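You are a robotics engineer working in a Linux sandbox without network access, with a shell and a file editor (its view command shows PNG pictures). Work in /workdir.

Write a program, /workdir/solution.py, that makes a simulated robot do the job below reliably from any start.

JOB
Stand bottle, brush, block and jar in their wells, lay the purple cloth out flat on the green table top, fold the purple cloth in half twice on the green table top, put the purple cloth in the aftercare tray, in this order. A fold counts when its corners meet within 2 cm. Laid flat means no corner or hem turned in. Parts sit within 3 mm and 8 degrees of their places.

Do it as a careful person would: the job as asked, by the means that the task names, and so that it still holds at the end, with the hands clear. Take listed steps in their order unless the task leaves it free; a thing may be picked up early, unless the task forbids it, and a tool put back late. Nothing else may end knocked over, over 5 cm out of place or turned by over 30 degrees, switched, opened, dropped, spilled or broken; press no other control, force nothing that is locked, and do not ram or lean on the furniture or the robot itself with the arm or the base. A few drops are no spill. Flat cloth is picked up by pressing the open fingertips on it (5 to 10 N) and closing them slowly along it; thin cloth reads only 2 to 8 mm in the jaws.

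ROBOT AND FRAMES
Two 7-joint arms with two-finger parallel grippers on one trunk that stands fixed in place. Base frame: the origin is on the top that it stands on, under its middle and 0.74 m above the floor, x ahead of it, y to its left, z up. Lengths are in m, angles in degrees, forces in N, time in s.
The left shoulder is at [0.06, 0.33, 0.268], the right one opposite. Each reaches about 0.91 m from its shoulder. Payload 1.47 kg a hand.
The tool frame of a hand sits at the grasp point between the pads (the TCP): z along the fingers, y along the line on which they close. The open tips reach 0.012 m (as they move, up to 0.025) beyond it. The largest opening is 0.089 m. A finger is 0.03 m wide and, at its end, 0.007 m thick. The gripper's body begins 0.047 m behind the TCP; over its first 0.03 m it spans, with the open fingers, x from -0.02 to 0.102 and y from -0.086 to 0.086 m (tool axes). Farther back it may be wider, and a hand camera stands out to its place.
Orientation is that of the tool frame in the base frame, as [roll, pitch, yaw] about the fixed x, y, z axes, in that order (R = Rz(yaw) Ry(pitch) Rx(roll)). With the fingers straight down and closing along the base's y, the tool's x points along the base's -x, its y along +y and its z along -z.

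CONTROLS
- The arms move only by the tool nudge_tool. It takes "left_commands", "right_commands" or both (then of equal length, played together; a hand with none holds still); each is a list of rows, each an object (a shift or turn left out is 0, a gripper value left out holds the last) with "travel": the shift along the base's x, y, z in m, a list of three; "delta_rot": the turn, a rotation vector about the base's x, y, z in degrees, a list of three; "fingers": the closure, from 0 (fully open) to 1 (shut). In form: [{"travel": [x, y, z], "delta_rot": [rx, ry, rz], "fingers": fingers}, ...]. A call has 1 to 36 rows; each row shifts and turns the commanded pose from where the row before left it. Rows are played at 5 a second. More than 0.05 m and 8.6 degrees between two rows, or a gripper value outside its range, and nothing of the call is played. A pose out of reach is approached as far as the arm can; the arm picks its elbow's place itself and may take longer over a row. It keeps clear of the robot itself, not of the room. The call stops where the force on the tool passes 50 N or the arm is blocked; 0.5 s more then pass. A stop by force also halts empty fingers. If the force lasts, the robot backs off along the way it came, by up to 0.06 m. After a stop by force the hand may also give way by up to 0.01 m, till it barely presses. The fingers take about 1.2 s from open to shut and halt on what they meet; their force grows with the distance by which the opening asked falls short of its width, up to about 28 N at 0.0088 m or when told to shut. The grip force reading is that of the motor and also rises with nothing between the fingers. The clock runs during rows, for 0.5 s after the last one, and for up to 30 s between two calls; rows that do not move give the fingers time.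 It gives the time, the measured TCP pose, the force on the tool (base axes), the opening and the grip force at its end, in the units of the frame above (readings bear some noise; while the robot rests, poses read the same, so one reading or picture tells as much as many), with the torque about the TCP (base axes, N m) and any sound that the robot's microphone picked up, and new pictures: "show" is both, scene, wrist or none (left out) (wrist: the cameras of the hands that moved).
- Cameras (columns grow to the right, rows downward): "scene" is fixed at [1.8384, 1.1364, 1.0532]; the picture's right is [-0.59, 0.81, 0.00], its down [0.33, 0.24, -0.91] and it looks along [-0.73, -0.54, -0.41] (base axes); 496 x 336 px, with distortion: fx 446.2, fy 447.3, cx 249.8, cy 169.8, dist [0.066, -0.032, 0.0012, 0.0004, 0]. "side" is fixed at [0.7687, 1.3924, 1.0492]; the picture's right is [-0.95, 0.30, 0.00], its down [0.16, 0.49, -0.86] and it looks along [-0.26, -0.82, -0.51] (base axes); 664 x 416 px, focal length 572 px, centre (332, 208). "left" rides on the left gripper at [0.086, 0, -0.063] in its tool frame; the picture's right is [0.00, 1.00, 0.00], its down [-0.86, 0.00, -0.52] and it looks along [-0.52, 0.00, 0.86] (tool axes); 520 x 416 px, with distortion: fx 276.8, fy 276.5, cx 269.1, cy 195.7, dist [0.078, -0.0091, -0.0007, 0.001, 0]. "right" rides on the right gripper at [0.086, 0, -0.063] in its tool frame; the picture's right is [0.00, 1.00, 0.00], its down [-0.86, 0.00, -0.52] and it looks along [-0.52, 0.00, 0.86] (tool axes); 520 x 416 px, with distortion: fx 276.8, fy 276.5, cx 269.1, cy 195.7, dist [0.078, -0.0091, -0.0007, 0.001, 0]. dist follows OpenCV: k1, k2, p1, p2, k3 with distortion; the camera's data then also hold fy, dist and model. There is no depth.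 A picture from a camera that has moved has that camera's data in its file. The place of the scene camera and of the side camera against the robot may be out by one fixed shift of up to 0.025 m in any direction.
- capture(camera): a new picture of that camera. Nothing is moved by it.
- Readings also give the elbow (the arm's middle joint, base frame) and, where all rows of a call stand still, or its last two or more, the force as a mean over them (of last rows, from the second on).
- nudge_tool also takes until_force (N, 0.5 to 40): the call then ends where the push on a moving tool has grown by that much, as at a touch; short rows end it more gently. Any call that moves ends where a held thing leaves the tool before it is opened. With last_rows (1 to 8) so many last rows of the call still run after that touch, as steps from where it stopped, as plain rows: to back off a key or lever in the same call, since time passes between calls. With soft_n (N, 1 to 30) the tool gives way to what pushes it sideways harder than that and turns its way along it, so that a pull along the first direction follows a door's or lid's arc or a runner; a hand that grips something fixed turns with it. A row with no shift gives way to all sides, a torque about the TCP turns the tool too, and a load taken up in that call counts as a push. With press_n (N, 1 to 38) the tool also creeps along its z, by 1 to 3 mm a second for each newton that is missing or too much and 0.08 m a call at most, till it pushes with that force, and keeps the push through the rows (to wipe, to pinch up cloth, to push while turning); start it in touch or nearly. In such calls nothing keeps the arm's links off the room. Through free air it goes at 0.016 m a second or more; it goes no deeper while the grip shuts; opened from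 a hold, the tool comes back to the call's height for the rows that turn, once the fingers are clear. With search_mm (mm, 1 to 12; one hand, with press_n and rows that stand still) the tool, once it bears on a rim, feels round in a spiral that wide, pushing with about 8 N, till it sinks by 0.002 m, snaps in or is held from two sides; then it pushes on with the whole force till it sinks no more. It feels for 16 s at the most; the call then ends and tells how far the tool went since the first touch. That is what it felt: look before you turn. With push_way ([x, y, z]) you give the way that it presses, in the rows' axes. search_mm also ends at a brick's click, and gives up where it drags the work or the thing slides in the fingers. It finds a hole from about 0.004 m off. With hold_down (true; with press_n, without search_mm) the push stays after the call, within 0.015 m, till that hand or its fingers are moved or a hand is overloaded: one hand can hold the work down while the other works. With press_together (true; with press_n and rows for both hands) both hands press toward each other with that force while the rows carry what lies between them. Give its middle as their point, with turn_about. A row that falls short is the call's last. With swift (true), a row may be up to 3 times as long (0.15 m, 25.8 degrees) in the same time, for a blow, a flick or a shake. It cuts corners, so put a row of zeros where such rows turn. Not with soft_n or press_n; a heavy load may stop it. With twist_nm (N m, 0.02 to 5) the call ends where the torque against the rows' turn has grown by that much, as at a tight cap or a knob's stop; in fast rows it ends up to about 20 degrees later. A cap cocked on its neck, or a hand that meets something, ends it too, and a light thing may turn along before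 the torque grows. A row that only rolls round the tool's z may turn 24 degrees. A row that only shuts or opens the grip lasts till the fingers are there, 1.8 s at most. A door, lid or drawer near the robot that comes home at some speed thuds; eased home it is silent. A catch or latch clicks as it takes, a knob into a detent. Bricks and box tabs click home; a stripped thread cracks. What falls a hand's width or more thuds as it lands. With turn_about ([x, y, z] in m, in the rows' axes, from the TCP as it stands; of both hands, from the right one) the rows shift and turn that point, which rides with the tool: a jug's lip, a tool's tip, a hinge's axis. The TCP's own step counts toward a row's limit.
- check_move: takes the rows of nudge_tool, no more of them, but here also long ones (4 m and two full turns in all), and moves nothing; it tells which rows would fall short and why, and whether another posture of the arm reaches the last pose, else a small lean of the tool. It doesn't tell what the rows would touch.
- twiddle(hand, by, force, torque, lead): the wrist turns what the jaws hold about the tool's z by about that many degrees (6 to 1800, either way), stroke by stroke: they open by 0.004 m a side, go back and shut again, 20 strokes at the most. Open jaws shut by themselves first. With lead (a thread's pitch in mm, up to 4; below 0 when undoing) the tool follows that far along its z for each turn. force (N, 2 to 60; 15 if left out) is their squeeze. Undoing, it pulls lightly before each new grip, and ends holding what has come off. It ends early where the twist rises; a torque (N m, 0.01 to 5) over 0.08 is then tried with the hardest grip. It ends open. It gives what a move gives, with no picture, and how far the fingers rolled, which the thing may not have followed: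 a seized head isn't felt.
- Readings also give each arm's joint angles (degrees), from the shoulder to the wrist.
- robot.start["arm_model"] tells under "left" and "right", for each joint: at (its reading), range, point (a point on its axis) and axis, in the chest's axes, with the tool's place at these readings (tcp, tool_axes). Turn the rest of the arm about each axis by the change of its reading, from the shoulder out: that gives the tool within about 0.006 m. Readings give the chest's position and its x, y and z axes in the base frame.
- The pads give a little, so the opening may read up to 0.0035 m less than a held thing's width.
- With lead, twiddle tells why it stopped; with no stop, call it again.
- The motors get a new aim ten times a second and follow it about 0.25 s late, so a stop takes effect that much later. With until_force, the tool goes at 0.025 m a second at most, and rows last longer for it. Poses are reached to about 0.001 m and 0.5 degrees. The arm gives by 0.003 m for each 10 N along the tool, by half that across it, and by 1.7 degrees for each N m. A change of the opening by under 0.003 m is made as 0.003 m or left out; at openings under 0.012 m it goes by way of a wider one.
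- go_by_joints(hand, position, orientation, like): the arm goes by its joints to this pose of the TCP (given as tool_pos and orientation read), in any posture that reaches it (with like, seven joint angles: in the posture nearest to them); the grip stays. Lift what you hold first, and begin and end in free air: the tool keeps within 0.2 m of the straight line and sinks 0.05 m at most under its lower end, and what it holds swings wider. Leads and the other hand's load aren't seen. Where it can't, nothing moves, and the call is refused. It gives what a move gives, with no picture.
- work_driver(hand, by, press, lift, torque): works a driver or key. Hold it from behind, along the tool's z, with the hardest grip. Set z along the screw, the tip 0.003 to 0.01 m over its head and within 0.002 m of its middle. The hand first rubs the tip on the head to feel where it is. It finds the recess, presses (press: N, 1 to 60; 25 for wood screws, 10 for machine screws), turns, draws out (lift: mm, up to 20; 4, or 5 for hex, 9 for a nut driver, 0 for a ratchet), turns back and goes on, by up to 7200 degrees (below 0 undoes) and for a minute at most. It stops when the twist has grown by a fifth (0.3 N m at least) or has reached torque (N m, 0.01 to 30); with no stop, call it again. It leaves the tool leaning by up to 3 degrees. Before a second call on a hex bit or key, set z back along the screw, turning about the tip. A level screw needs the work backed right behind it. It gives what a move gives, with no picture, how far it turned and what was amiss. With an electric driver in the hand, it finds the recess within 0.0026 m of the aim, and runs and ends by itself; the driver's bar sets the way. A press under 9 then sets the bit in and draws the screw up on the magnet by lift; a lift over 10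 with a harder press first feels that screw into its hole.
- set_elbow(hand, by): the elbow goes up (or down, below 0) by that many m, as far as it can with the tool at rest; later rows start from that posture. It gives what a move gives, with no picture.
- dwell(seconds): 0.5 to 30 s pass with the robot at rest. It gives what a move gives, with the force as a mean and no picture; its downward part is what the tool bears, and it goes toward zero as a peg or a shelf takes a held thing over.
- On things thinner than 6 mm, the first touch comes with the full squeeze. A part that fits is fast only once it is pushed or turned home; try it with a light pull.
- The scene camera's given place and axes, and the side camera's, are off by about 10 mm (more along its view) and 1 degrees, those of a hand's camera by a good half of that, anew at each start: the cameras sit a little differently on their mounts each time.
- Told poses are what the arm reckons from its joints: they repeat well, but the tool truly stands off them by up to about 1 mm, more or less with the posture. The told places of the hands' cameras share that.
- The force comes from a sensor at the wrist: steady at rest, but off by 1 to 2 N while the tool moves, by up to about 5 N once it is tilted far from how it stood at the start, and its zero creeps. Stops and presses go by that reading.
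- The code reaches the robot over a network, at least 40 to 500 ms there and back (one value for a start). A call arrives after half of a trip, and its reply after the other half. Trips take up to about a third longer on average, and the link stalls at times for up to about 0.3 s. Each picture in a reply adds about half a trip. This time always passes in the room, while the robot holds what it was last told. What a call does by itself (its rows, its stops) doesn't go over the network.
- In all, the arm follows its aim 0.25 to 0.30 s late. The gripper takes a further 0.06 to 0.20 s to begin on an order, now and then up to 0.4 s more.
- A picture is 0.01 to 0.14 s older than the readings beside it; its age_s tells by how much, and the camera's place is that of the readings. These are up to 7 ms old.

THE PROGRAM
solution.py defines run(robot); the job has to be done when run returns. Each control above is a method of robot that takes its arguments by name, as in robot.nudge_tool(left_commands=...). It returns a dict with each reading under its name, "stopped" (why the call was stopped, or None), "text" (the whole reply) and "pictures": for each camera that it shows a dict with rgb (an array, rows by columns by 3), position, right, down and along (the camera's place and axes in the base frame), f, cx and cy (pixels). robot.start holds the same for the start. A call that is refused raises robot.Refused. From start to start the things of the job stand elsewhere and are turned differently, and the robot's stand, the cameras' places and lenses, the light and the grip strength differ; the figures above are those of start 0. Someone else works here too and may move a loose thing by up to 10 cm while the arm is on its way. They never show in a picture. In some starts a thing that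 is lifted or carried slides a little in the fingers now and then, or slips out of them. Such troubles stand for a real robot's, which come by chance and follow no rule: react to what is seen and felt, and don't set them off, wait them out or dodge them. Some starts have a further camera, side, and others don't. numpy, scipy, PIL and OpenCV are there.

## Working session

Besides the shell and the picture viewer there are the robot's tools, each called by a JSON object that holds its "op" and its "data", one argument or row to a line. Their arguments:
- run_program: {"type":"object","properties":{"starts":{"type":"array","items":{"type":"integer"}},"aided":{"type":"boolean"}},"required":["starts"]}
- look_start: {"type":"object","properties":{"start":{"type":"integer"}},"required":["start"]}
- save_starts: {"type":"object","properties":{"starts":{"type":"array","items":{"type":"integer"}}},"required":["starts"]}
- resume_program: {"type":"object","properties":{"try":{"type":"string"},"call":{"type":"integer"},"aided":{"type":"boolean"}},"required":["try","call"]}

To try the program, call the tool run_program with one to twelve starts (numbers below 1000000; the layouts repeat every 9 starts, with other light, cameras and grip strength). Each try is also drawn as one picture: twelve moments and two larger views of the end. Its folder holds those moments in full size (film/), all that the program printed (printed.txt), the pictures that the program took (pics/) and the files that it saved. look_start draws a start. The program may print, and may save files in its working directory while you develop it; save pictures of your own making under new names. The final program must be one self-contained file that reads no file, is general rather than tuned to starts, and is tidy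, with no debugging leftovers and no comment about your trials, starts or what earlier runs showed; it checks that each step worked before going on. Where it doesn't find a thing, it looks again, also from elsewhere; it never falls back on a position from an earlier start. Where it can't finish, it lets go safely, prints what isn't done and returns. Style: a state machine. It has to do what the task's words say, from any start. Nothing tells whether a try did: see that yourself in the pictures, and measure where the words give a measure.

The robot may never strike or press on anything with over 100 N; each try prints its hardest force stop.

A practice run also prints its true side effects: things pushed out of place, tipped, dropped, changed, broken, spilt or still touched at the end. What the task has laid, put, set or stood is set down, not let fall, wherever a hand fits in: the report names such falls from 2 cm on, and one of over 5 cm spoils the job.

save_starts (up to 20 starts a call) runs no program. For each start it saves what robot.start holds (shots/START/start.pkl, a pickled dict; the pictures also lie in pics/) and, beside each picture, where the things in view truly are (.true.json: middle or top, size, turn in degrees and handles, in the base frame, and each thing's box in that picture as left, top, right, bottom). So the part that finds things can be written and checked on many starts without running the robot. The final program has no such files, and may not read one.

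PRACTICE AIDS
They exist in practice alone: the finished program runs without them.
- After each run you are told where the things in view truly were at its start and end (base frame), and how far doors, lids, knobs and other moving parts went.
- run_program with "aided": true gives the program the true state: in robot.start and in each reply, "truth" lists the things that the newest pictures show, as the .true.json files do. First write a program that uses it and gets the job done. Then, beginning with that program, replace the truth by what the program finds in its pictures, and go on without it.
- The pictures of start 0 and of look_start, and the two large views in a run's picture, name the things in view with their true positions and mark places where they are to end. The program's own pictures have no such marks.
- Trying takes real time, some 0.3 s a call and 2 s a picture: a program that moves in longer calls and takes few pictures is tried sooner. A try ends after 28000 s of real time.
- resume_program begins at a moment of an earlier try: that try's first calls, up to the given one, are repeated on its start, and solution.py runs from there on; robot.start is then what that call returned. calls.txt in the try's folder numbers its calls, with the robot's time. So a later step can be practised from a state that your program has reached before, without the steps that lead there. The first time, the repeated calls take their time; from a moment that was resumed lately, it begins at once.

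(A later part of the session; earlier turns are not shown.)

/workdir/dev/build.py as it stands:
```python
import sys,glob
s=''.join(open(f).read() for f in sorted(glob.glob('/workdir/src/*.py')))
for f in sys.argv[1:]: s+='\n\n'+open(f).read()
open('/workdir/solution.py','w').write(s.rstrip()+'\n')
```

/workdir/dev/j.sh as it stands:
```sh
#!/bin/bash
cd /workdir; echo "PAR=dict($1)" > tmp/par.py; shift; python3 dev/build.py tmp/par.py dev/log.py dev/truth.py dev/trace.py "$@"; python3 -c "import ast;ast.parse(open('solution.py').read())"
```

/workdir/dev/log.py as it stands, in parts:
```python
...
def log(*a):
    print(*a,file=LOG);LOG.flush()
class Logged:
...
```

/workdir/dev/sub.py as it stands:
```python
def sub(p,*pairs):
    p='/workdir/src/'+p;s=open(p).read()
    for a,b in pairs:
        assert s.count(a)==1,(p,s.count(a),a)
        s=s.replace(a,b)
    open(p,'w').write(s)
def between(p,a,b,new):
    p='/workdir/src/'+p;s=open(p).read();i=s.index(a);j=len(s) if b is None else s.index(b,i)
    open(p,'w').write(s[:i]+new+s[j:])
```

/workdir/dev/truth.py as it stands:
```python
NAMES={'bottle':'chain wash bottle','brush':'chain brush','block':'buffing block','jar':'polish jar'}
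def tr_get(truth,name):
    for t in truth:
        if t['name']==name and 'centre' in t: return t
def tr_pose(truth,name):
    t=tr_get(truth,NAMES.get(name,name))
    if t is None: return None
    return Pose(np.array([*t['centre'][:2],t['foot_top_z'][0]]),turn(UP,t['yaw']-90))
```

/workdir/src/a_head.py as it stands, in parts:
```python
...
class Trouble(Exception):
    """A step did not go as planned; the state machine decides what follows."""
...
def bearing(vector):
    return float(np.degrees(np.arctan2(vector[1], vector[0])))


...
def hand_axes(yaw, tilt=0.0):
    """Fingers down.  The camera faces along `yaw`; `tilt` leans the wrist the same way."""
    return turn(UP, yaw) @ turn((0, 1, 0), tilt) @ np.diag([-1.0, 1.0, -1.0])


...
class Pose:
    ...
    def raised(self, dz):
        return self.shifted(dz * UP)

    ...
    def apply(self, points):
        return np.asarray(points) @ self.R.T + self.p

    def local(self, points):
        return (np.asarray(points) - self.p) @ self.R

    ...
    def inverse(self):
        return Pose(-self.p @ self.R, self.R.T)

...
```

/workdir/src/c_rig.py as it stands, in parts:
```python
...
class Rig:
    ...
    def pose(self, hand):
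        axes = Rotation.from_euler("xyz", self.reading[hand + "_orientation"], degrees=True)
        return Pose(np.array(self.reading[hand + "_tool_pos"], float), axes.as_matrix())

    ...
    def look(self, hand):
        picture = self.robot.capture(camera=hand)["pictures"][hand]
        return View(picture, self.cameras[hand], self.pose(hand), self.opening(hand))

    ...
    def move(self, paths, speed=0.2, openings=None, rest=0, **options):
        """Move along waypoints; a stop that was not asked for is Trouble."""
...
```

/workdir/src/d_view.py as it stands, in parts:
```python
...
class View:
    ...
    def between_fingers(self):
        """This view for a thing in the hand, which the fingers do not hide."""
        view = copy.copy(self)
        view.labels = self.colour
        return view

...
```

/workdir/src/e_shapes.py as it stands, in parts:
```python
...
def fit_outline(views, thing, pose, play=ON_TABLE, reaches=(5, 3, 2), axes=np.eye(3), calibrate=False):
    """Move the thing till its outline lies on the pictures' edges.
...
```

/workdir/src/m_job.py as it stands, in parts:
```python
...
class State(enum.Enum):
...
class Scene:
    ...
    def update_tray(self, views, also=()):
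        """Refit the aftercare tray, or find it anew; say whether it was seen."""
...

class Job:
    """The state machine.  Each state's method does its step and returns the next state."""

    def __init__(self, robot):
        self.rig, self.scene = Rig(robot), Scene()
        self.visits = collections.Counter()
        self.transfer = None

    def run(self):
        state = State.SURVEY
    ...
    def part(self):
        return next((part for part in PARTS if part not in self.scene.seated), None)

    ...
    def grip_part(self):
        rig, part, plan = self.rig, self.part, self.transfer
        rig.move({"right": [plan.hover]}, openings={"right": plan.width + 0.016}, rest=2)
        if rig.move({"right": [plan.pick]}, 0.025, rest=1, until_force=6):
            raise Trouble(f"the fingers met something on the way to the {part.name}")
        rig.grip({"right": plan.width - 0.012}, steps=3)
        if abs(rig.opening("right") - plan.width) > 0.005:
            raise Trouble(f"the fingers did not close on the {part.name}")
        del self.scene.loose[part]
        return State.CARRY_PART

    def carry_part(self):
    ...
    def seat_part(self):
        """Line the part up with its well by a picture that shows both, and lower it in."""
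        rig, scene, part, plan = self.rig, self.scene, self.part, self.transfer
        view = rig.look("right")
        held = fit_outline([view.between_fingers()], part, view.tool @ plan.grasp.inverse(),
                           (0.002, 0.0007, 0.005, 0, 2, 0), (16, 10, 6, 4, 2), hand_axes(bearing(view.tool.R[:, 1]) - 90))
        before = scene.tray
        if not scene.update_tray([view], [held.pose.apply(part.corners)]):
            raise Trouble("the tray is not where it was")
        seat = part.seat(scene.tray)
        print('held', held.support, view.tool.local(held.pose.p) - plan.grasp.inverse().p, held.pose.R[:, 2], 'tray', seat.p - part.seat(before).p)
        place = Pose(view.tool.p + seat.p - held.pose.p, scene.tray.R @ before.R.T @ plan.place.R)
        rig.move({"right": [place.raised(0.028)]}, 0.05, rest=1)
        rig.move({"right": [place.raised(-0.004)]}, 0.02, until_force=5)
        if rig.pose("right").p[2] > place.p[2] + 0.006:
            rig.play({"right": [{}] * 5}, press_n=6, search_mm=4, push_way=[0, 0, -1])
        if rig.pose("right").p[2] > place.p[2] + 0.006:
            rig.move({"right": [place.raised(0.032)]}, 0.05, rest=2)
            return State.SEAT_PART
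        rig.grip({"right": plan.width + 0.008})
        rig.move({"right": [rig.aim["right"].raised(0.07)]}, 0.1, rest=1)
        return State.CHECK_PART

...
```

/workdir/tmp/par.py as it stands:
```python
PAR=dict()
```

{"op": "run_program", "data": {
  "starts": [10,11,12],
  "aided": true
}}

```text
start 10: the program crashed; ended at 0 s after 0 calls; force stops 0; side effects: none; picture: runs/050_start10/film.png
truly, at the start (base frame, m): aftercare tray middle [0.288, -0.376, 0.014], turned 89.0 degrees; chain wash bottle middle [0.164, -0.109, 0.04], turned 126.0 degrees; chain brush middle [0.238, -0.128, 0.038], turned 94.0 degrees; buffing block middle [0.415, -0.167, 0.03], turned 61.0 degrees; polish jar middle [0.486, -0.286, 0.021], turned 66.0 degrees; purple cloth middle [0.341, 0.232, 0.012], its own corners [[0.458, 0.135, 0.026], [0.464, 0.327, 0.003], [0.195, 0.302, 0.001], [0.205, 0.142, 0.007]], 63% lying open; green table top top [0.185, -0.072, 0.0], turned -90.0 degrees; aftercare tray top [0.32, -0.376, 0.004], turned -91.0 degrees; wooden tray middle [0.299, 0.153, 0.009], turned 81.0 degrees
truly, at the end (base frame, m): aftercare tray middle [0.288, -0.376, 0.014], turned 89.0 degrees; chain wash bottle middle [0.164, -0.109, 0.04], turned 126.0 degrees; chain brush middle [0.238, -0.128, 0.038], turned 94.0 degrees; buffing block middle [0.415, -0.167, 0.03], turned 61.0 degrees; polish jar middle [0.486, -0.286, 0.021], turned 66.0 degrees; purple cloth middle [0.341, 0.232, 0.012], its own corners [[0.458, 0.135, 0.026], [0.464, 0.327, 0.003], [0.195, 0.302, 0.001], [0.205, 0.142, 0.007]], 63% lying open; green table top top [0.185, -0.072, 0.0], turned -90.0 degrees; aftercare tray top [0.32, -0.376, 0.004],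 turned -91.0 degrees; wooden tray middle [0.299, 0.153, 0.009], turned 81.0 degrees
^^^^^^^^^^^^^
  File "solution.py", line 1389, in print
    log('>',*a);builtins.print(*a,**k)
    ~~~^^^^^^^^
  File "solution.py", line 1349, in log
    print(*a,file=LOG);LOG.flush()
    ~~~~~^^^^^^^^^^^^^
  File "solution.py", line 1389, in print
    log('>',*a);builtins.print(*a,**k)
    ~~~^^^^^^^^
  File "solution.py", line 1349, in log
    print(*a,file=LOG);LOG.flush()
    ~~~~~^^^^^^^^^^^^^
  File "solution.py", line 1389, in print
    log('>',*a);builtins.print(*a,**k)
    ~~~^^^^^^^^
  File "solution.py", line 1349, in log
    print(*a,file=LOG);LOG.flush()
    ~~~~~^^^^^^^^^^^^^
  File "solution.py", line 1389, in print
    log('>',*a);builtins.print(*a,**k)
    ~~~^^^^^^^^
  File "solution.py", line 1349, in log
    print(*a,file=LOG);LOG.flush()
    ~~~~~^^^^^^^^^^^^^
  File "solution.py", line 1389, in print
    log('>',*a);builtins.print(*a,**k)
    ~~~^^^^^^^^
  File "solution.py", line 1349, in log
    print(*a,file=LOG);LOG.flush()
    ~~~~~^^^^^^^^^^^^^
  File "solution.py", line 1389, in print
    log('>',*a);builtins.print(*a,**k)
    ~~~^^^^^^^^
  File "solution.py", line 1349, in log
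    print(*a,file=LOG);LOG.flush()
    ~~~~~^^^^^^^^^^^^^
  File "solution.py", line 1389, in print
    log('>',*a);builtins.print(*a,**k)
    ~~~^^^^^^^^
  File "solution.py", line 1349, in log
    print(*a,file=LOG);LOG.flush()
    ~~~~~^^^^^^^^^^^^^
  File "solution.py", line 1389, in print
    log('>',*a);builtins.print(*a,**k)
    ~~~^^^^^^^^
  File "solution.py", line 1349, in log
    print(*a,file=LOG);LOG.flush()
    ~~~~~^^^^^^^^^^^^^
  File "solution.py", line 1389, in print
    log('>',*a);builtins.print(*a,**k)
    ~~~^^^^^^^^
  File "solution.py", line 1349, in log
    print(*a,file=LOG);LOG.flush()
    ~~~~~^^^^^^^^^^^^^
  File "solution.py", line 1389, in print
    log('>',*a);builtins.print(*a,**k)
    ~~~^^^^^^^^
  File "solution.py", line 1349, in log
    print(*a,file=LOG);LOG.flush()
    ~~~~~^^^^^^^^^^^^^
  File "solution.py", line 1389, in print
    log('>',*a);builtins.print(*a,**k)
    ~~~^^^^^^^^
  File "solution.py", line 1349, in log
    print(*a,file=LOG);LOG.flush()
    ~~~~~^^^^^^^^^^^^^
  File "solution.py", line 1389, in print
    log('>',*a);builtins.print(*a,**k)
    ~~~^^^^^^^^
  File "solution.py", line 1349, in log
    print(*a,file=LOG);LOG.flush()
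    ~~~~~^^^^^^^^^^^^^
  File "solution.py", line 1389, in print
    log('>',*a);builtins.print(*a,**k)
    ~~~^^^^^^^^
RecursionError: maximum recursion depth exceeded

start 11: the program crashed; ended at 0 s after 0 calls; force stops 0; side effects: none; picture: runs/050_start11/film.png
truly, at the start (base frame, m): aftercare tray middle [0.357, -0.382, 0.014], turned 88.0 degrees; chain wash bottle middle [0.359, -0.16, 0.04], turned 76.0 degrees; chain brush middle [0.26, -0.176, 0.038], turned 77.0 degrees; buffing block middle [0.353, -0.112, 0.03], turned 113.0 degrees; polish jar middle [0.442, -0.112, 0.021], turned 86.0 degrees; purple cloth middle [0.341, 0.232, 0.013], its own corners [[0.453, 0.169, 0.001], [0.467, 0.329, 0.003], [0.196, 0.301, 0.001], [0.205, 0.143, 0.007]], 61% lying open; green table top top [0.185, -0.073, 0.0], turned -90.0 degrees; aftercare tray top [0.389, -0.383, 0.004], turned -92.0 degrees; wooden tray middle [0.245, 0.144, 0.009], turned 82.0 degrees
truly, at the end (base frame, m): aftercare tray middle [0.357, -0.382, 0.014], turned 88.0 degrees; chain wash bottle middle [0.359, -0.16, 0.04], turned 76.0 degrees; chain brush middle [0.26, -0.176, 0.038], turned 77.0 degrees; buffing block middle [0.353, -0.112, 0.03], turned 113.0 degrees; polish jar middle [0.442, -0.112, 0.021], turned 86.0 degrees; purple cloth middle [0.341, 0.232, 0.013], its own corners [[0.453, 0.169, 0.001], [0.467, 0.329, 0.003], [0.196, 0.301, 0.001], [0.205, 0.143, 0.007]], 61% lying open; green table top top [0.185, -0.073, 0.0], turned -90.0 degrees; aftercare tray top [0.389, -0.383, 0.004], turned -92.0 degrees; wooden tray middle [0.245, 0.144, 0.009], turned 82.0 degrees
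^^^^^^^^^^^^^
  File "solution.py", line 1389, in print
    log('>',*a);builtins.print(*a,**k)
    ~~~^^^^^^^^
  File "solution.py", line 1349, in log
    print(*a,file=LOG);LOG.flush()
    ~~~~~^^^^^^^^^^^^^
  File "solution.py", line 1389, in print
    log('>',*a);builtins.print(*a,**k)
    ~~~^^^^^^^^
  File "solution.py", line 1349, in log
    print(*a,file=LOG);LOG.flush()
    ~~~~~^^^^^^^^^^^^^
  File "solution.py", line 1389, in print
    log('>',*a);builtins.print(*a,**k)
    ~~~^^^^^^^^
  File "solution.py", line 1349, in log
    print(*a,file=LOG);LOG.flush()
    ~~~~~^^^^^^^^^^^^^
  File "solution.py", line 1389, in print
    log('>',*a);builtins.print(*a,**k)
    ~~~^^^^^^^^
  File "solution.py", line 1349, in log
    print(*a,file=LOG);LOG.flush()
    ~~~~~^^^^^^^^^^^^^
  File "solution.py", line 1389, in print
    log('>',*a);builtins.print(*a,**k)
    ~~~^^^^^^^^
  File "solution.py", line 1349, in log
    print(*a,file=LOG);LOG.flush()
    ~~~~~^^^^^^^^^^^^^
  File "solution.py", line 1389, in print
    log('>',*a);builtins.print(*a,**k)
    ~~~^^^^^^^^
  File "solution.py", line 1349, in log
    print(*a,file=LOG);LOG.flush()
    ~~~~~^^^^^^^^^^^^^
  File "solution.py", line 1389, in print
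    log('>',*a);builtins.print(*a,**k)
    ~~~^^^^^^^^
  File "solution.py", line 1349, in log
    print(*a,file=LOG);LOG.flush()
    ~~~~~^^^^^^^^^^^^^
  File "solution.py", line 1389, in print
    log('>',*a);builtins.print(*a,**k)
    ~~~^^^^^^^^
  File "solution.py", line 1349, in log
    print(*a,file=LOG);LOG.flush()
    ~~~~~^^^^^^^^^^^^^
  File "solution.py", line 1389, in print
    log('>',*a);builtins.print(*a,**k)
    ~~~^^^^^^^^
  File "solution.py", line 1349, in log
    print(*a,file=LOG);LOG.flush()
    ~~~~~^^^^^^^^^^^^^
  File "solution.py", line 1389, in print
    log('>',*a);builtins.print(*a,**k)
    ~~~^^^^^^^^
  File "solution.py", line 1349, in log
    print(*a,file=LOG);LOG.flush()
    ~~~~~^^^^^^^^^^^^^
  File "solution.py", line 1389, in print
    log('>',*a);builtins.print(*a,**k)
    ~~~^^^^^^^^
  File "solution.py", line 1349, in log
    print(*a,file=LOG);LOG.flush()
    ~~~~~^^^^^^^^^^^^^
  File "solution.py", line 1389, in print
    log('>',*a);builtins.print(*a,**k)
    ~~~^^^^^^^^
  File "solution.py", line 1349, in log
    print(*a,file=LOG);LOG.flush()
    ~~~~~^^^^^^^^^^^^^
  File "solution.py", line 1389, in print
    log('>',*a);builtins.print(*a,**k)
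    ~~~^^^^^^^^
RecursionError: maximum recursion depth exceeded

start 12: the program crashed; ended at 0 s after 0 calls; force stops 0; side effects: none; picture: runs/050_start12/film.png
truly, at the start (base frame, m): aftercare tray middle [0.369, -0.384, 0.014], turned 89.0 degrees; chain wash bottle middle [0.346, -0.156, 0.04], turned 124.0 degrees; chain brush middle [0.2, -0.131, 0.038], turned 78.0 degrees; buffing block middle [0.333, -0.235, 0.03], turned 71.0 degrees; polish jar middle [0.481, -0.157, 0.021], turned 67.0 degrees; purple cloth middle [0.341, 0.231, 0.015], its own corners [[0.459, 0.182, 0.006], [0.465, 0.319, 0.023], [0.198, 0.301, 0.006], [0.205, 0.143, 0.007]], 60% lying open; green table top top [0.185, -0.073, 0.0], turned -90.0 degrees; aftercare tray top [0.401, -0.384, 0.004], turned -91.0 degrees; wooden tray middle [0.303, 0.222, 0.009], turned 91.0 degrees
truly, at the end (base frame, m): aftercare tray middle [0.369, -0.384, 0.014], turned 89.0 degrees; chain wash bottle middle [0.346, -0.156, 0.04], turned 124.0 degrees; chain brush middle [0.2, -0.131, 0.038], turned 78.0 degrees; buffing block middle [0.333, -0.235, 0.03], turned 71.0 degrees; polish jar middle [0.481, -0.157, 0.021], turned 67.0 degrees; purple cloth middle [0.341, 0.231, 0.015], its own corners [[0.459, 0.182, 0.006], [0.465, 0.319, 0.023], [0.198, 0.301, 0.006], [0.205, 0.143, 0.007]], 60% lying open; green table top top [0.185, -0.073, 0.0], turned -90.0 degrees; aftercare tray top [0.401, -0.384, 0.004], turned -91.0 degrees; wooden tray middle [0.303, 0.222, 0.009], turned 91.0 degrees
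^^^^^^^^^^^^^
  File "solution.py", line 1389, in print
    log('>',*a);builtins.print(*a,**k)
    ~~~^^^^^^^^
  File "solution.py", line 1349, in log
    print(*a,file=LOG);LOG.flush()
    ~~~~~^^^^^^^^^^^^^
  File "solution.py", line 1389, in print
    log('>',*a);builtins.print(*a,**k)
    ~~~^^^^^^^^
  File "solution.py", line 1349, in log
    print(*a,file=LOG);LOG.flush()
    ~~~~~^^^^^^^^^^^^^
  File "solution.py", line 1389, in print
    log('>',*a);builtins.print(*a,**k)
    ~~~^^^^^^^^
  File "solution.py", line 1349, in log
    print(*a,file=LOG);LOG.flush()
    ~~~~~^^^^^^^^^^^^^
  File "solution.py", line 1389, in print
    log('>',*a);builtins.print(*a,**k)
    ~~~^^^^^^^^
  File "solution.py", line 1349, in log
    print(*a,file=LOG);LOG.flush()
    ~~~~~^^^^^^^^^^^^^
  File "solution.py", line 1389, in print
    log('>',*a);builtins.print(*a,**k)
    ~~~^^^^^^^^
  File "solution.py", line 1349, in log
    print(*a,file=LOG);LOG.flush()
    ~~~~~^^^^^^^^^^^^^
  File "solution.py", line 1389, in print
    log('>',*a);builtins.print(*a,**k)
    ~~~^^^^^^^^
  File "solution.py", line 1349, in log
    print(*a,file=LOG);LOG.flush()
    ~~~~~^^^^^^^^^^^^^
  File "solution.py", line 1389, in print
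    log('>',*a);builtins.print(*a,**k)
    ~~~^^^^^^^^
  File "solution.py", line 1349, in log
    print(*a,file=LOG);LOG.flush()
    ~~~~~^^^^^^^^^^^^^
  File "solution.py", line 1389, in print
    log('>',*a);builtins.print(*a,**k)
    ~~~^^^^^^^^
  File "solution.py", line 1349, in log
    print(*a,file=LOG);LOG.flush()
    ~~~~~^^^^^^^^^^^^^
  File "solution.py", line 1389, in print
    log('>',*a);builtins.print(*a,**k)
    ~~~^^^^^^^^
  File "solution.py", line 1349, in log
    print(*a,file=LOG);LOG.flush()
    ~~~~~^^^^^^^^^^^^^
  File "solution.py", line 1389, in print
    log('>',*a);builtins.print(*a,**k)
    ~~~^^^^^^^^
  File "solution.py", line 1349, in log
    print(*a,file=LOG);LOG.flush()
    ~~~~~^^^^^^^^^^^^^
  File "solution.py", line 1389, in print
    log('>',*a);builtins.print(*a,**k)
    ~~~^^^^^^^^
  File "solution.py", line 1349, in log
    print(*a,file=LOG);LOG.flush()
    ~~~~~^^^^^^^^^^^^^
  File "solution.py", line 1389, in print
    log('>',*a);builtins.print(*a,**k)
    ~~~^^^^^^^^
  File "solution.py", line 1349, in log
    print(*a,file=LOG);LOG.flush()
    ~~~~~^^^^^^^^^^^^^
  File "solution.py", line 1389, in print
    log('>',*a);builtins.print(*a,**k)
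    ~~~^^^^^^^^
RecursionError: maximum recursion depth exceeded
```

```bash
cd /workdir && sed -i 's/    print(\*a,file=LOG);LOG.flush()/    LOG.write(" ".join(map(str,a))+"\\n");LOG.flush()/' dev/log.py && cat > dev/trace.py <<'P'
# dev wrapper: logs states, prints and calls into log.txt
import builtins,traceback
np.set_printoptions(precision=4,suppress=True,linewidth=200)
def print(*a,**k): log('>',*a)
_step=Job.step
def step(self,state):
    self.rig.robot.tag=state.name;t=time.process_time()
    log('STATE',state.name,self.rig.reading.get('time_s'),'n',self.rig.robot.n)
    if state.name in PAR.get('stop',()): return State.DONE
    r=_step(self,state)
    if time.process_time()-t>3: log('  cpu %.1f'%(time.process_time()-t))
    return r
Job.step=step
def run(robot):
    try: Job(Logged(robot)).run()
    except Exception: log(traceback.format_exc())
P
dev/j.sh ""
```

```text
(no output)
```

{"op": "run_program", "data": {
  "starts": [10],
  "aided": true
}}

```text
start 10: the program ran to its end; ended at 289 s after 99 calls; force stops 0; side effects: none; picture: runs/051_start10/film.png
truly, at the start (base frame, m): aftercare tray middle [0.288, -0.376, 0.014], turned 89.0 degrees; chain wash bottle middle [0.164, -0.109, 0.04], turned 126.0 degrees; chain brush middle [0.238, -0.128, 0.038], turned 94.0 degrees; buffing block middle [0.415, -0.167, 0.03], turned 61.0 degrees; polish jar middle [0.486, -0.286, 0.021], turned 66.0 degrees; purple cloth middle [0.341, 0.232, 0.012], its own corners [[0.458, 0.135, 0.026], [0.464, 0.327, 0.003], [0.195, 0.302, 0.001], [0.205, 0.142, 0.007]], 63% lying open; green table top top [0.185, -0.072, 0.0], turned -90.0 degrees; aftercare tray top [0.32, -0.376, 0.004], turned -91.0 degrees; wooden tray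 middle [0.299, 0.153, 0.009], turned 81.0 degrees
truly, at the end (base frame, m): aftercare tray middle [0.286, -0.374, 0.014], turned 89.0 degrees; chain wash bottle middle [0.192, -0.439, 0.044], turned 125.0 degrees; chain brush middle [0.193, -0.397, 0.042], turned 75.0 degrees; buffing block middle [0.194, -0.361, 0.034], turned 89.0 degrees; polish jar middle [0.195, -0.312, 0.025], turned 67.0 degrees; purple cloth middle [0.341, 0.232, 0.012], its own corners [[0.458, 0.135, 0.026], [0.464, 0.327, 0.003], [0.195, 0.302, 0.001], [0.205, 0.142, 0.007]], 63% lying open; green table top top [0.185, -0.072, 0.0], turned -90.0 degrees; aftercare tray top [0.318, -0.375, 0.004], turned -91.0 degrees; wooden tray middle [0.299, 0.153, 0.009], turned 81.0 degrees; battery pack middle [0.27, 0.468, 0.025], turned 90.0 degrees; red lead middle [0.385, 0.538, 0.003]; lens stand middle [0.269, 0.57, 0.055], turned 90.0 degrees
```

```bash
cd /workdir && cut -c1-170 runs/051_start10/log.txt | head -70
```

```text
STATE SURVEY 0.0 n 0
  #1 3s nudge  l p[0.3691, 0.1988, 0.3307] F[0.8, -1.1, -0.2] w0.0888 q[14, -12, 4, 111, 7, 100, -162]  
  #2 capture left SURVEY
  #3 11s go_by  l p[0.3604, 0.2475, 0.2496] F[0.3, 0.2, -0.2] w0.0888 q[86, 55, -113, 122, -132, -88, -43]  
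  #4 18s go_by  l p[0.2687, 0.2005, 0.2509] F[-1.0, 0.9, -0.7] w0.0888 q[80, -32, -19, 142, 149, -62, -103]  
  #5 19s nudge  l p[0.2698, 0.2007, 0.2496] F[-0.9, 1.0, -0.4] w0.0888 q[80, -31, -19, 142, 148, -62, -103]  
  #6 capture left SURVEY
  #7 22s nudge  r p[0.3628, -0.2473, 0.3304] F[1.2, -0.6, -0.5] w0.0888 q[-46, -28, 51, 114, 11, 102, 149]  
  #8 capture right SURVEY
  #9 29s go_by  r p[0.3599, -0.2476, 0.2501] F[-0.3, -0.2, 0.1] w0.0888 q[-60, -8, 70, 116, -172, -67, 6]  
  #10 33s go_by  r p[0.2691, -0.2687, 0.2508] F[-0.4, -0.3, 0.8] w0.0888 q[-49, -57, 30, 149, -143, -68, 143]  
  #11 34s nudge  r p[0.269, -0.2685, 0.2503] F[-0.1, 0.1, 1.0] w0.0888 q[-49, -56, 30, 149, -144, -68, 144]  
  #12 capture right SURVEY
  cpu 4.2
STATE REACH_PART 34.1 n 12
  #13 54s go_by  r p[0.3598, -0.2476, 0.25] F[0.1, -0.2, 0.0] w0.0888 q[-88, -42, 70, 120, -140, -80, 148]  
  #14 58s go_by  r p[0.1719, -0.1091, 0.1699] F[1.6, -0.5, -0.8] w0.0888 q[-4, -33, 44, 148, 37, 88, 18]  
  #15 60s nudge  r p[0.172, -0.1104, 0.1247] F[1.5, -0.3, -0.9] w0.0800 q[-6, -27, 49, 152, 38, 78, 17]  
  #16 capture right REACH_PART
  cpu 16.5
STATE GRIP_PART 59.8 n 16
  #17 62s nudge  r p[0.173, -0.1103, 0.1246] F[1.8, 0.0, -0.7] w0.0460 q[-6, -27, 49, 152, 38, 78, 17]  
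  #18 66s nudge {'until_force': 6} r p[0.1729, -0.1099, 0.0599] F[1.7, -0.5, -0.7] w0.0460 q[-10, -12, 57, 156, 36, 60, 19]  
  #19 73s nudge  r p[0.1729, -0.1099, 0.0599] F[1.7, -0.6, -0.3] w0.0300 q[-10, -12, 57, 156, 36, 60, 19]  
STATE CARRY_PART 72.6 n 19
  #20 74s nudge  r p[0.1725, -0.1097, 0.0993] F[1.6, -0.4, -1.3] w0.0300 q[-8, -22, 53, 154, 39, 72, 17]  
  #21 78s nudge  r p[0.2028, -0.4419, 0.0956] F[1.7, -0.6, -0.9] w0.0300 q[-42, -22, 18, 161, -6, 67, -22]  
STATE SEAT_PART 78.2 n 21
  #22 capture right SEAT_PART
> held 0.9011627906976745 [ 0.001  -0.     -0.0008] [-0.0154 -0.0028  0.9999] tray [ 0.0003 -0.0004  0.    ]
  #23 80s nudge  r p[0.2019, -0.4431, 0.0917] F[1.4, -0.4, -1.3] w0.0300 q[-42, -21, 18, 162, -7, 66, -22]  
  #24 81s nudge {'until_force': 5} r p[0.2029, -0.4429, 0.0845] F[1.5, -0.1, -1.3] w0.0300 q[-42, -20, 18, 162, -7, 64, -21] STOP stopped in row 5 (right hand): the force
  #25 101s nudge {'press_n': 6, 'search_mm': 4, 'push_way': [0, 0, -1]} r p[0.2022, -0.444, 0.0637] F[2.3, -1.8, 2.8] w0.0300 q[-42, -15, 17, 163, -9, 59, -18]  
  #26 103s nudge  r p[0.2019, -0.4439, 0.0637] F[1.6, -0.3, -1.0] w0.0379 q[-42, -15, 17, 163, -9, 60, -18]  
  #27 105s nudge  r p[0.2015, -0.4427, 0.1323] F[1.8, -0.6, -0.8] w0.0379 q[-39, -28, 15, 159, -6, 75, -23]  
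STATE CHECK_PART 105.0 n 27
  #28 capture right CHECK_PART
> sits bottle 0.92 0.89 [0.0026 0.0009 0.0001]
STATE REACH_PART 105.0 n 28
  #29 114s nudge  r p[0.2011, -0.443, 0.1689] F[1.8, -0.4, -0.5] w0.0379 q[-39, -32, 14, 155, -6, 83, -25]  
  #30 116s go_by  r p[0.3604, -0.2479, 0.2498] F[0.4, -0.3, 0.0] w0.0379 q[-53, -57, 49, 140, 39, 87, -23]  
  #31 122s go_by  r p[0.236, -0.1236, 0.1701] F[1.1, -0.2, 0.1] w0.0379 q[28, 5, 35, 127, 165, -61, 144]  
  #32 123s nudge  r p[0.2372, -0.1227, 0.1285] F[0.6, 0.1, 0.7] w0.0800 q[30, 10, 34, 130, 161, -55, 148]  
  #33 capture right REACH_PART
  cpu 8.4
STATE GRIP_PART 123.3 n 33
  #34 126s nudge  r p[0.2372, -0.1215, 0.1287] F[0.4, 0.3, 0.3] w0.0376 q[30, 10, 34, 129, 161, -55, 149]  
  #35 130s nudge {'until_force': 6} r p[0.2367, -0.1221, 0.0634] F[0.3, -0.1, 0.3] w0.0376 q[35, 18, 32, 132, 152, -46, 159]  
  #36 136s nudge  r p[0.2368, -0.122, 0.0634] F[0.5, -0.1, 0.3] w0.0211 q[35, 18, 32, 132, 152, -46, 159]  
STATE CARRY_PART 136.4 n 36
  #37 138s nudge  r p[0.2377, -0.1232, 0.1037] F[0.9, -0.1, 0.2] w0.0211 q[32, 13, 34, 131, 158, -51, 152]  
  #38 142s nudge  r p[0.1949, -0.398, 0.0996] F[0.5, -0.4, 0.3] w0.0211 q[6, -22, 1, 165, 158, -41, 116]  
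STATE SEAT_PART 141.6 n 38
  #39 capture right SEAT_PART
> held 0.8874172185430463 [ 0.0004 -0.0002 -0.    ] [-0.0035 -0.0798  0.9968] tray [-0.0006  0.001   0.    ]
  #40 143s nudge  r p[0.1943, -0.3979, 0.096] F[0.9, -0.5, 0.2] w0.0211 q[6, -21, 1, 166, 158, -40, 116]  
  #41 145s nudge {'until_force': 5} r p[0.1947, -0.3978, 0.0892] F[0.8, -0.2, 0.1] w0.0211 q[6, -20, 2, 166, 157, -38, 117] STOP stopped in row 4 (right hand): the force 
  #42 150s nudge {'press_n': 6, 'search_mm': 4, 'push_way': [0, 0, -1]} r p[0.1938, -0.3978, 0.0675] F[0.4, -0.7, 1.4] w0.0211 q[5, -14, 5, 167, 154, -33, 123] STOP stopp
  #43 152s nudge  r p[0.1939, -0.3978, 0.0675] F[0.7, -0.5, 0.3] w0.0295 q[5, -14, 5, 167, 154, -33, 123]  
  #44 154s nudge  r p[0.1943, -0.3974, 0.1374] F[0.7, -0.6, -0.2] w0.0295 q[7, -28, -1, 162, 160, -50, 111]  
STATE CHECK_PART 154.2 n 44
  #45 capture right CHECK_PART
> sits brush 0.77 0.85 [ 0.0001  0.0006 -0.0003]
STATE REACH_PART 154.2 n 45
  #46 156s nudge  r p[0.194, -0.3978, 0.1698] F[0.8, -0.4, -0.2] w0.0295 q[7, -32, -2, 159, 161, -57, 107]  
  #47 160s go_by  r p[0.36, -0.248, 0.2506] F[0.2, 0.5, 0.6] w0.0295 q[-74, 19, 105, 117, 160, -69, 38]  
  #48 166s go_by  r p[0.4146, -0.1667, 0.17] F[0.4, 0.0, 0.3] w0.0295 q[-98, -58, 86, 112, -122, -82, 91]  
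  #49 168s nudge  r p[0.4145, -0.1673, 0.1199] F[0.3, -0.3, 0.3] w0.0800 q[-99, -60, 91, 116, -117, -76, 88]  
  #50 capture right REACH_PART
STATE GRIP_PART 167.9 n 50
```

```bash
cd /workdir && python3 - <<'P'
exec(open('/workdir/dev/sub.py').read())
sub('m_job.py',('''        del self.scene.loose[part]
        return State.CARRY_PART
''','''        view = rig.look("right")
        held = fit_outline([view.between_fingers()], part, view.tool @ plan.grasp.inverse(),
                           (0.002, 0.002, 0, 0, 0, 1), (10, 6, 4, 2))
        print('grip', round(held.support, 2), view.tool.local(held.pose.p) - plan.grasp.inverse().p)
        if held.support > 0.6:
            self.transfer = replace(plan, grasp=held.pose.inverse() @ view.tool)
        del self.scene.loose[part]
        return State.CARRY_PART
'''))
between('m_job.py','''        held = fit_outline([view.between_fingers()], part, view.tool @ plan.grasp.inverse(),
                           (0.002, 0.0007''','''        rig.move({"right": [place.raised(0.028)]}''','''        held = held_pose(view, part, plan.grasp)
        before = scene.tray
        if not scene.update_tray([view], [held.apply(part.corners)]):
            raise Trouble("the tray is not where it was")
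        seat = part.seat(scene.tray)
        print('tray', seat.p - part.seat(before).p, 'step', seat.p - held.p)
        place = Pose(rig.aim["right"].p + seat.p - held.p, scene.tray.R @ before.R.T @ plan.place.R)
''')
sub('m_job.py',('''class Job:
''','''def held_pose(view, part, grasp):
    """Where the held part is: as it was gripped, unless the picture shows that it has slid."""
    views, gripped = [view.between_fingers()], view.tool @ grasp.inverse()
    level = hand_axes(bearing(view.tool.R[:, 1]) - 90)
    still = fit_outline(views, part, gripped, (0, 0, 0, 0, 0, 0), (3,))
    slid = fit_outline(views, part, gripped, (0.003, 0.0005, 0.008, 0, 4, 0), (24, 16, 10, 6, 4, 2), level)
    print('held', round(still.support, 2), round(slid.support, 2), slid.pose.p - gripped.p, slid.pose.R[:, 2])
    return slid.pose if slid.support > still.support + 0.3 else gripped


class Job:
'''))
P
dev/j.sh ""; cat > dev/g.sh <<'P'
#!/bin/bash
# g.sh RUN grep [width]
cd /workdir; for r in runs/$1_*; do echo "== $r"; grep -E "$2" $r/log.txt | sed 's/ q\[[^]]*\]//g' | cut -c1-${3:-150}; done
P
chmod +x dev/g.sh
```

```text
(no output)
```

{"op": "run_program", "data": {
  "starts": [11,12,13,14,15,16,17,18]
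}}

```text
start 11: the program ran to its end; ended at 281 s after 126 calls; force stops 0; side effects: none; picture: runs/052_start11/film.png
truly, at the start (base frame, m): aftercare tray middle [0.357, -0.382, 0.014], turned 88.0 degrees; chain wash bottle middle [0.359, -0.16, 0.04], turned 76.0 degrees; chain brush middle [0.26, -0.176, 0.038], turned 77.0 degrees; buffing block middle [0.353, -0.112, 0.03], turned 113.0 degrees; polish jar middle [0.442, -0.112, 0.021], turned 86.0 degrees; purple cloth middle [0.341, 0.232, 0.013], its own corners [[0.453, 0.169, 0.001], [0.467, 0.329, 0.003], [0.196, 0.301, 0.001], [0.205, 0.143, 0.007]], 61% lying open; green table top top [0.185, -0.073, 0.0], turned -90.0 degrees; aftercare tray top [0.389, -0.383, 0.004], turned -92.0 degrees; wooden tray middle [0.245, 0.144, 0.009], turned 82.0 degrees
truly, at the end (base frame, m): aftercare tray middle [0.357, -0.382, 0.014], turned 88.0 degrees; chain wash bottle middle [0.263, -0.447, 0.044], turned 76.0 degrees; chain brush middle [0.264, -0.405, 0.042], turned 32.0 degrees; buffing block middle [0.265, -0.367, 0.034], turned 88.0 degrees; polish jar middle [0.442, -0.112, 0.021], turned 86.0 degrees; purple cloth middle [0.341, 0.232, 0.013], its own corners [[0.453, 0.169, 0.001], [0.467, 0.329, 0.003], [0.196, 0.301, 0.001], [0.205, 0.143, 0.007]], 61% lying open; green table top top [0.185, -0.073, 0.0], turned -90.0 degrees; aftercare tray top [0.389, -0.383, 0.004], turned -92.0 degrees; wooden tray middle [0.245, 0.144, 0.009], turned 82.0 degrees; battery pack middle [0.27, 0.468, 0.025], turned 90.0 degrees; red lead middle [0.385, 0.538, 0.003]; lens stand middle [0.269, 0.57, 0.055], turned 90.0 degrees

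start 12: the program ran to its end; ended at 431 s after 173 calls; force stops 0; side effects: none; picture: runs/052_start12/film.png
truly, at the start (base frame, m): aftercare tray middle [0.369, -0.384, 0.014], turned 89.0 degrees; chain wash bottle middle [0.346, -0.156, 0.04], turned 124.0 degrees; chain brush middle [0.2, -0.131, 0.038], turned 78.0 degrees; buffing block middle [0.333, -0.235, 0.03], turned 71.0 degrees; polish jar middle [0.481, -0.157, 0.021], turned 67.0 degrees; purple cloth middle [0.341, 0.231, 0.015], its own corners [[0.459, 0.182, 0.006], [0.465, 0.319, 0.023], [0.198, 0.301, 0.006], [0.205, 0.143, 0.007]], 60% lying open; green table top top [0.185, -0.073, 0.0], turned -90.0 degrees; aftercare tray top [0.401, -0.384, 0.004], turned -91.0 degrees; wooden tray middle [0.303, 0.222, 0.009], turned 91.0 degrees
truly, at the end (base frame, m): aftercare tray middle [0.369, -0.384, 0.014], turned 89.0 degrees; chain wash bottle middle [0.276, -0.449, 0.044], turned 123.0 degrees; chain brush middle [0.277, -0.407, 0.042], turned 34.0 degrees; buffing block middle [0.277, -0.369, 0.034], turned 88.0 degrees; polish jar middle [0.481, -0.157, 0.021], turned 67.0 degrees; purple cloth middle [0.341, 0.231, 0.015], its own corners [[0.459, 0.182, 0.006], [0.465, 0.319, 0.023], [0.198, 0.301, 0.006], [0.205, 0.143, 0.007]], 60% lying open; green table top top [0.185, -0.073, 0.0], turned -90.0 degrees; aftercare tray top [0.401, -0.384, 0.004], turned -91.0 degrees; wooden tray middle [0.303, 0.222, 0.009], turned 91.0 degrees; battery pack middle [0.27, 0.468, 0.025], turned 90.0 degrees; red lead middle [0.385, 0.538, 0.003]; lens stand middle [0.269, 0.57, 0.055], turned 90.0 degrees

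start 13: the program ran to its end; ended at 261 s after 121 calls; force stops 0; side effects: none; picture: runs/052_start13/film.png
truly, at the start (base frame, m): aftercare tray middle [0.339, -0.39, 0.014], turned 84.0 degrees; chain wash bottle middle [0.207, -0.148, 0.04], turned 53.0 degrees; chain brush middle [0.245, -0.201, 0.038], turned 113.0 degrees; buffing block middle [0.321, -0.172, 0.03], turned 81.0 degrees; polish jar middle [0.432, -0.148, 0.021], turned 116.0 degrees; purple cloth middle [0.341, 0.232, 0.013], its own corners [[0.452, 0.19, 0.009], [0.468, 0.327, 0.003], [0.196, 0.3, 0.001], [0.204, 0.144, 0.007]], 61% lying open; green table top top [0.185, -0.072, 0.0], turned -90.0 degrees; aftercare tray top [0.371, -0.393, 0.004], turned -96.0 degrees; wooden tray middle [0.271, 0.138, 0.009], turned 94.0 degrees
truly, at the end (base frame, m): aftercare tray middle [0.339, -0.39, 0.014], turned 84.0 degrees; chain wash bottle middle [0.24, -0.448, 0.044], turned 53.0 degrees; chain brush middle [0.244, -0.406, 0.042], turned 73.0 degrees; buffing block middle [0.248, -0.369, 0.034], turned 84.0 degrees; polish jar middle [0.432, -0.148, 0.021], turned 116.0 degrees; purple cloth middle [0.341, 0.232, 0.013], its own corners [[0.452, 0.19, 0.009], [0.468, 0.327, 0.003], [0.196, 0.3, 0.001], [0.204, 0.144, 0.007]], 61% lying open; green table top top [0.185, -0.072, 0.0], turned -90.0 degrees; aftercare tray top [0.371, -0.393, 0.004], turned -96.0 degrees; wooden tray middle [0.271, 0.138, 0.009], turned 94.0 degrees; battery pack middle [0.27, 0.468, 0.025], turned 90.0 degrees; red lead middle [0.385, 0.538, 0.003]; lens stand middle [0.269, 0.57, 0.055], turned 90.0 degrees

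start 14: the program ran to its end; ended at 504 s after 215 calls; force stops 0; side effects: none; picture: runs/052_start14/film.png
truly, at the start (base frame, m): aftercare tray middle [0.379, -0.384, 0.014], turned 90.0 degrees; chain wash bottle middle [0.257, -0.12, 0.04], turned 106.0 degrees; chain brush middle [0.313, -0.132, 0.038], turned 110.0 degrees; buffing block middle [0.405, -0.221, 0.03], turned 89.0 degrees; polish jar middle [0.464, -0.135, 0.021], turned 109.0 degrees; purple cloth middle [0.341, 0.23, 0.014], its own corners [[0.463, 0.172, 0.006], [0.462, 0.318, 0.006], [0.196, 0.299, 0.008], [0.204, 0.143, 0.007]], 60% lying open; green table top top [0.185, -0.072, 0.0], turned -90.0 degrees; aftercare tray top [0.411, -0.384, 0.004], turned -90.0 degrees; wooden tray middle [0.338, 0.216, 0.009], turned 93.0 degrees
truly, at the end (base frame, m): aftercare tray middle [0.379, -0.384, 0.014], turned 90.0 degrees; chain wash bottle middle [0.285, -0.45, 0.044], turned 107.0 degrees; chain brush middle [0.286, -0.408, 0.042], turned 110.0 degrees; buffing block middle [0.286, -0.355, 0.044], turned 87.0 degrees; polish jar middle [0.288, -0.321, 0.025], turned 110.0 degrees; purple cloth middle [0.341, 0.23, 0.014], its own corners [[0.463, 0.172, 0.006], [0.462, 0.318, 0.006], [0.196, 0.299, 0.008], [0.204, 0.143, 0.007]], 60% lying open; green table top top [0.185, -0.072, 0.0], turned -90.0 degrees; aftercare tray top [0.411, -0.384, 0.004], turned -90.0 degrees; wooden tray middle [0.338, 0.216, 0.009], turned 93.0 degrees; battery pack middle [0.27, 0.468, 0.025], turned 90.0 degrees; red lead middle [0.385, 0.538, 0.003]; lens stand middle [0.269, 0.57, 0.055], turned 90.0 degrees

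start 15: the program ran to its end; ended at 658 s after 222 calls; force stops 0; side effects: ck soap is still touched; picture: runs/052_start15/film.png
truly, at the start (base frame, m): aftercare tray middle [0.378, -0.396, 0.014], turned 88.0 degrees; chain wash bottle middle [0.306, -0.148, 0.04], turned 52.0 degrees; chain brush middle [0.245, -0.127, 0.038], turned 65.0 degrees; buffing block middle [0.349, -0.235, 0.03], turned 117.0 degrees; polish jar middle [0.416, -0.135, 0.021], turned 98.0 degrees; purple cloth middle [0.341, 0.235, 0.011], its own corners [[0.455, 0.157, 0.001], [0.467, 0.328, 0.003], [0.196, 0.299, 0.001], [0.208, 0.145, 0.006]], 61% lying open; green table top top [0.185, -0.072, 0.0], turned -90.0 degrees; aftercare tray top [0.41, -0.398, 0.004], turned -92.0 degrees; wooden tray middle [0.277, 0.115, 0.009], turned 70.0 degrees
truly, at the end (base frame, m): aftercare tray middle [0.366, -0.387, 0.014], turned 85.0 degrees; chain wash bottle middle [0.273, -0.444, 0.077], turned 49.0 degrees; chain brush middle [0.272, -0.404, 0.042], turned 45.0 degrees; buffing block middle [0.277, -0.351, 0.056], turned 87.0 degrees; polish jar middle [0.416, -0.135, 0.021], turned 98.0 degrees; purple cloth middle [0.341, 0.235, 0.011], its own corners [[0.455, 0.157, 0.001], [0.467, 0.328, 0.003], [0.196, 0.299, 0.001], [0.208, 0.145, 0.006]], 61% lying open; green table top top [0.185, -0.072, 0.0], turned -90.0 degrees; aftercare tray top [0.398, -0.39, 0.004], turned -95.0 degrees; wooden tray middle [0.277, 0.115, 0.009], turned 70.0 degrees; battery pack middle [0.27, 0.468, 0.025], turned 90.0 degrees; red lead middle [0.385, 0.538, 0.003]; lens stand middle [0.269, 0.57, 0.055], turned 90.0 degrees

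start 16: the program ran to its end; ended at 497 s after 180 calls; force stops 1, the hardest at 50 N; side effects: pressed on wall right with the arm or base; picture: runs/052_start16/film.png
truly, at the start (base frame, m): aftercare tray middle [0.372, -0.402, 0.014], turned 93.0 degrees; chain wash bottle middle [0.273, -0.257, 0.04], turned 66.0 degrees; chain brush middle [0.23, -0.166, 0.038], turned 57.0 degrees; buffing block middle [0.356, -0.131, 0.03], turned 54.0 degrees; polish jar middle [0.493, -0.118, 0.021], turned 116.0 degrees; purple cloth middle [0.341, 0.233, 0.011], its own corners [[0.443, 0.186, 0.003], [0.467, 0.328, 0.003], [0.196, 0.299, 0.001], [0.204, 0.145, 0.007]], 61% lying open; green table top top [0.185, -0.072, 0.0], turned -90.0 degrees; aftercare tray top [0.404, -0.4, 0.004], turned -87.0 degrees; wooden tray middle [0.262, 0.129, 0.009], turned 84.0 degrees
truly, at the end (base frame, m): aftercare tray middle [0.374, -0.404, 0.014], turned 93.0 degrees; chain wash bottle middle [0.284, -0.475, 0.044], turned 66.0 degrees; chain brush middle [0.283, -0.435, 0.042], turned 13.0 degrees; buffing block middle [0.281, -0.406, 0.051], turned 92.0 degrees; polish jar middle [0.493, -0.118, 0.021], turned 116.0 degrees; purple cloth middle [0.341, 0.233, 0.011], its own corners [[0.443, 0.186, 0.003], [0.467, 0.328, 0.003], [0.196, 0.299, 0.001], [0.204, 0.145, 0.007]], 61% lying open; green table top top [0.185, -0.072, 0.0], turned -90.0 degrees; aftercare tray top [0.406, -0.403, 0.004], turned -87.0 degrees; wooden tray middle [0.262, 0.129, 0.009], turned 84.0 degrees; battery pack middle [0.27, 0.468, 0.025], turned 90.0 degrees; red lead middle [0.385, 0.538, 0.003]; lens stand middle [0.269, 0.57, 0.055], turned 90.0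 degrees

start 17: the program ran to its end; ended at 247 s after 96 calls; force stops 0; side effects: none; picture: runs/052_start17/film.png
truly, at the start (base frame, m): aftercare tray middle [0.301, -0.399, 0.014], turned 85.0 degrees; chain wash bottle middle [0.176, -0.23, 0.04], turned 62.0 degrees; chain brush middle [0.257, -0.221, 0.038], turned 96.0 degrees; buffing block middle [0.328, -0.251, 0.03], turned 90.0 degrees; polish jar middle [0.472, -0.19, 0.021], turned 129.0 degrees; purple cloth middle [0.341, 0.238, 0.01], its own corners [[0.447, 0.18, 0.001], [0.468, 0.328, 0.003], [0.196, 0.3, 0.001], [0.207, 0.143, 0.007]], 61% lying open; green table top top [0.185, -0.073, 0.0], turned -90.0 degrees; aftercare tray top [0.333, -0.401, 0.004], turned -95.0 degrees; wooden tray middle [0.272, 0.119, 0.009], turned 103.0 degrees
truly, at the end (base frame, m): aftercare tray middle [0.297, -0.4, 0.014], turned 85.0 degrees; chain wash bottle middle [0.199, -0.459, 0.044], turned 61.0 degrees; chain brush middle [0.203, -0.418, 0.042], turned 53.0 degrees; buffing block middle [0.207, -0.38, 0.034], turned 84.0 degrees; polish jar middle [0.21, -0.331, 0.025], turned 129.0 degrees; purple cloth middle [0.341, 0.238, 0.01], its own corners [[0.447, 0.18, 0.001], [0.468, 0.328, 0.003], [0.196, 0.3, 0.001], [0.207, 0.143, 0.007]], 61% lying open; green table top top [0.185, -0.073, 0.0], turned -90.0 degrees; aftercare tray top [0.329, -0.403, 0.004], turned -95.0 degrees; wooden tray middle [0.272, 0.119, 0.009], turned 103.0 degrees; battery pack middle [0.27, 0.468, 0.025], turned 90.0 degrees; red lead middle [0.385, 0.538, 0.003]; lens stand middle [0.269, 0.57, 0.055], turned 90.0 degrees

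start 18: the program ran to its end; ended at 275 s after 98 calls; force stops 0; side effects: none; picture: runs/052_start18/film.png
truly, at the start (base frame, m): aftercare tray middle [0.339, -0.394, 0.014], turned 86.0 degrees; chain wash bottle middle [0.187, -0.213, 0.04], turned 103.0 degrees; chain brush middle [0.267, -0.153, 0.038], turned 98.0 degrees; buffing block middle [0.357, -0.254, 0.03], turned 100.0 degrees; polish jar middle [0.466, -0.193, 0.021], turned 91.0 degrees; purple cloth middle [0.341, 0.232, 0.013], its own corners [[0.457, 0.168, 0.001], [0.467, 0.328, 0.003], [0.196, 0.3, 0.001], [0.206, 0.143, 0.007]], 62% lying open; green table top top [0.185, -0.072, 0.0], turned -90.0 degrees; aftercare tray top [0.371, -0.396, 0.004], turned -94.0 degrees; wooden tray middle [0.228, 0.145, 0.009], turned 85.0 degrees
truly, at the end (base frame, m): aftercare tray middle [0.338, -0.393, 0.014], turned 85.0 degrees; chain wash bottle middle [0.241, -0.454, 0.044], turned 105.0 degrees; chain brush middle [0.243, -0.411, 0.042], turned 78.0 degrees; buffing block middle [0.247, -0.374, 0.034], turned 85.0 degrees; polish jar middle [0.251, -0.326, 0.025], turned 87.0 degrees; purple cloth middle [0.341, 0.232, 0.013], its own corners [[0.457, 0.168, 0.001], [0.467, 0.328, 0.003], [0.196, 0.3, 0.001], [0.206, 0.143, 0.007]], 62% lying open; green table top top [0.185, -0.072, 0.0], turned -90.0 degrees; aftercare tray top [0.37, -0.396, 0.004], turned -95.0 degrees; wooden tray middle [0.228, 0.145, 0.009], turned 85.0 degrees; battery pack middle [0.27, 0.468, 0.025], turned 90.0 degrees; red lead middle [0.385, 0.538, 0.003]; lens stand middle [0.269, 0.57, 0.055], turned 90.0 degrees
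```

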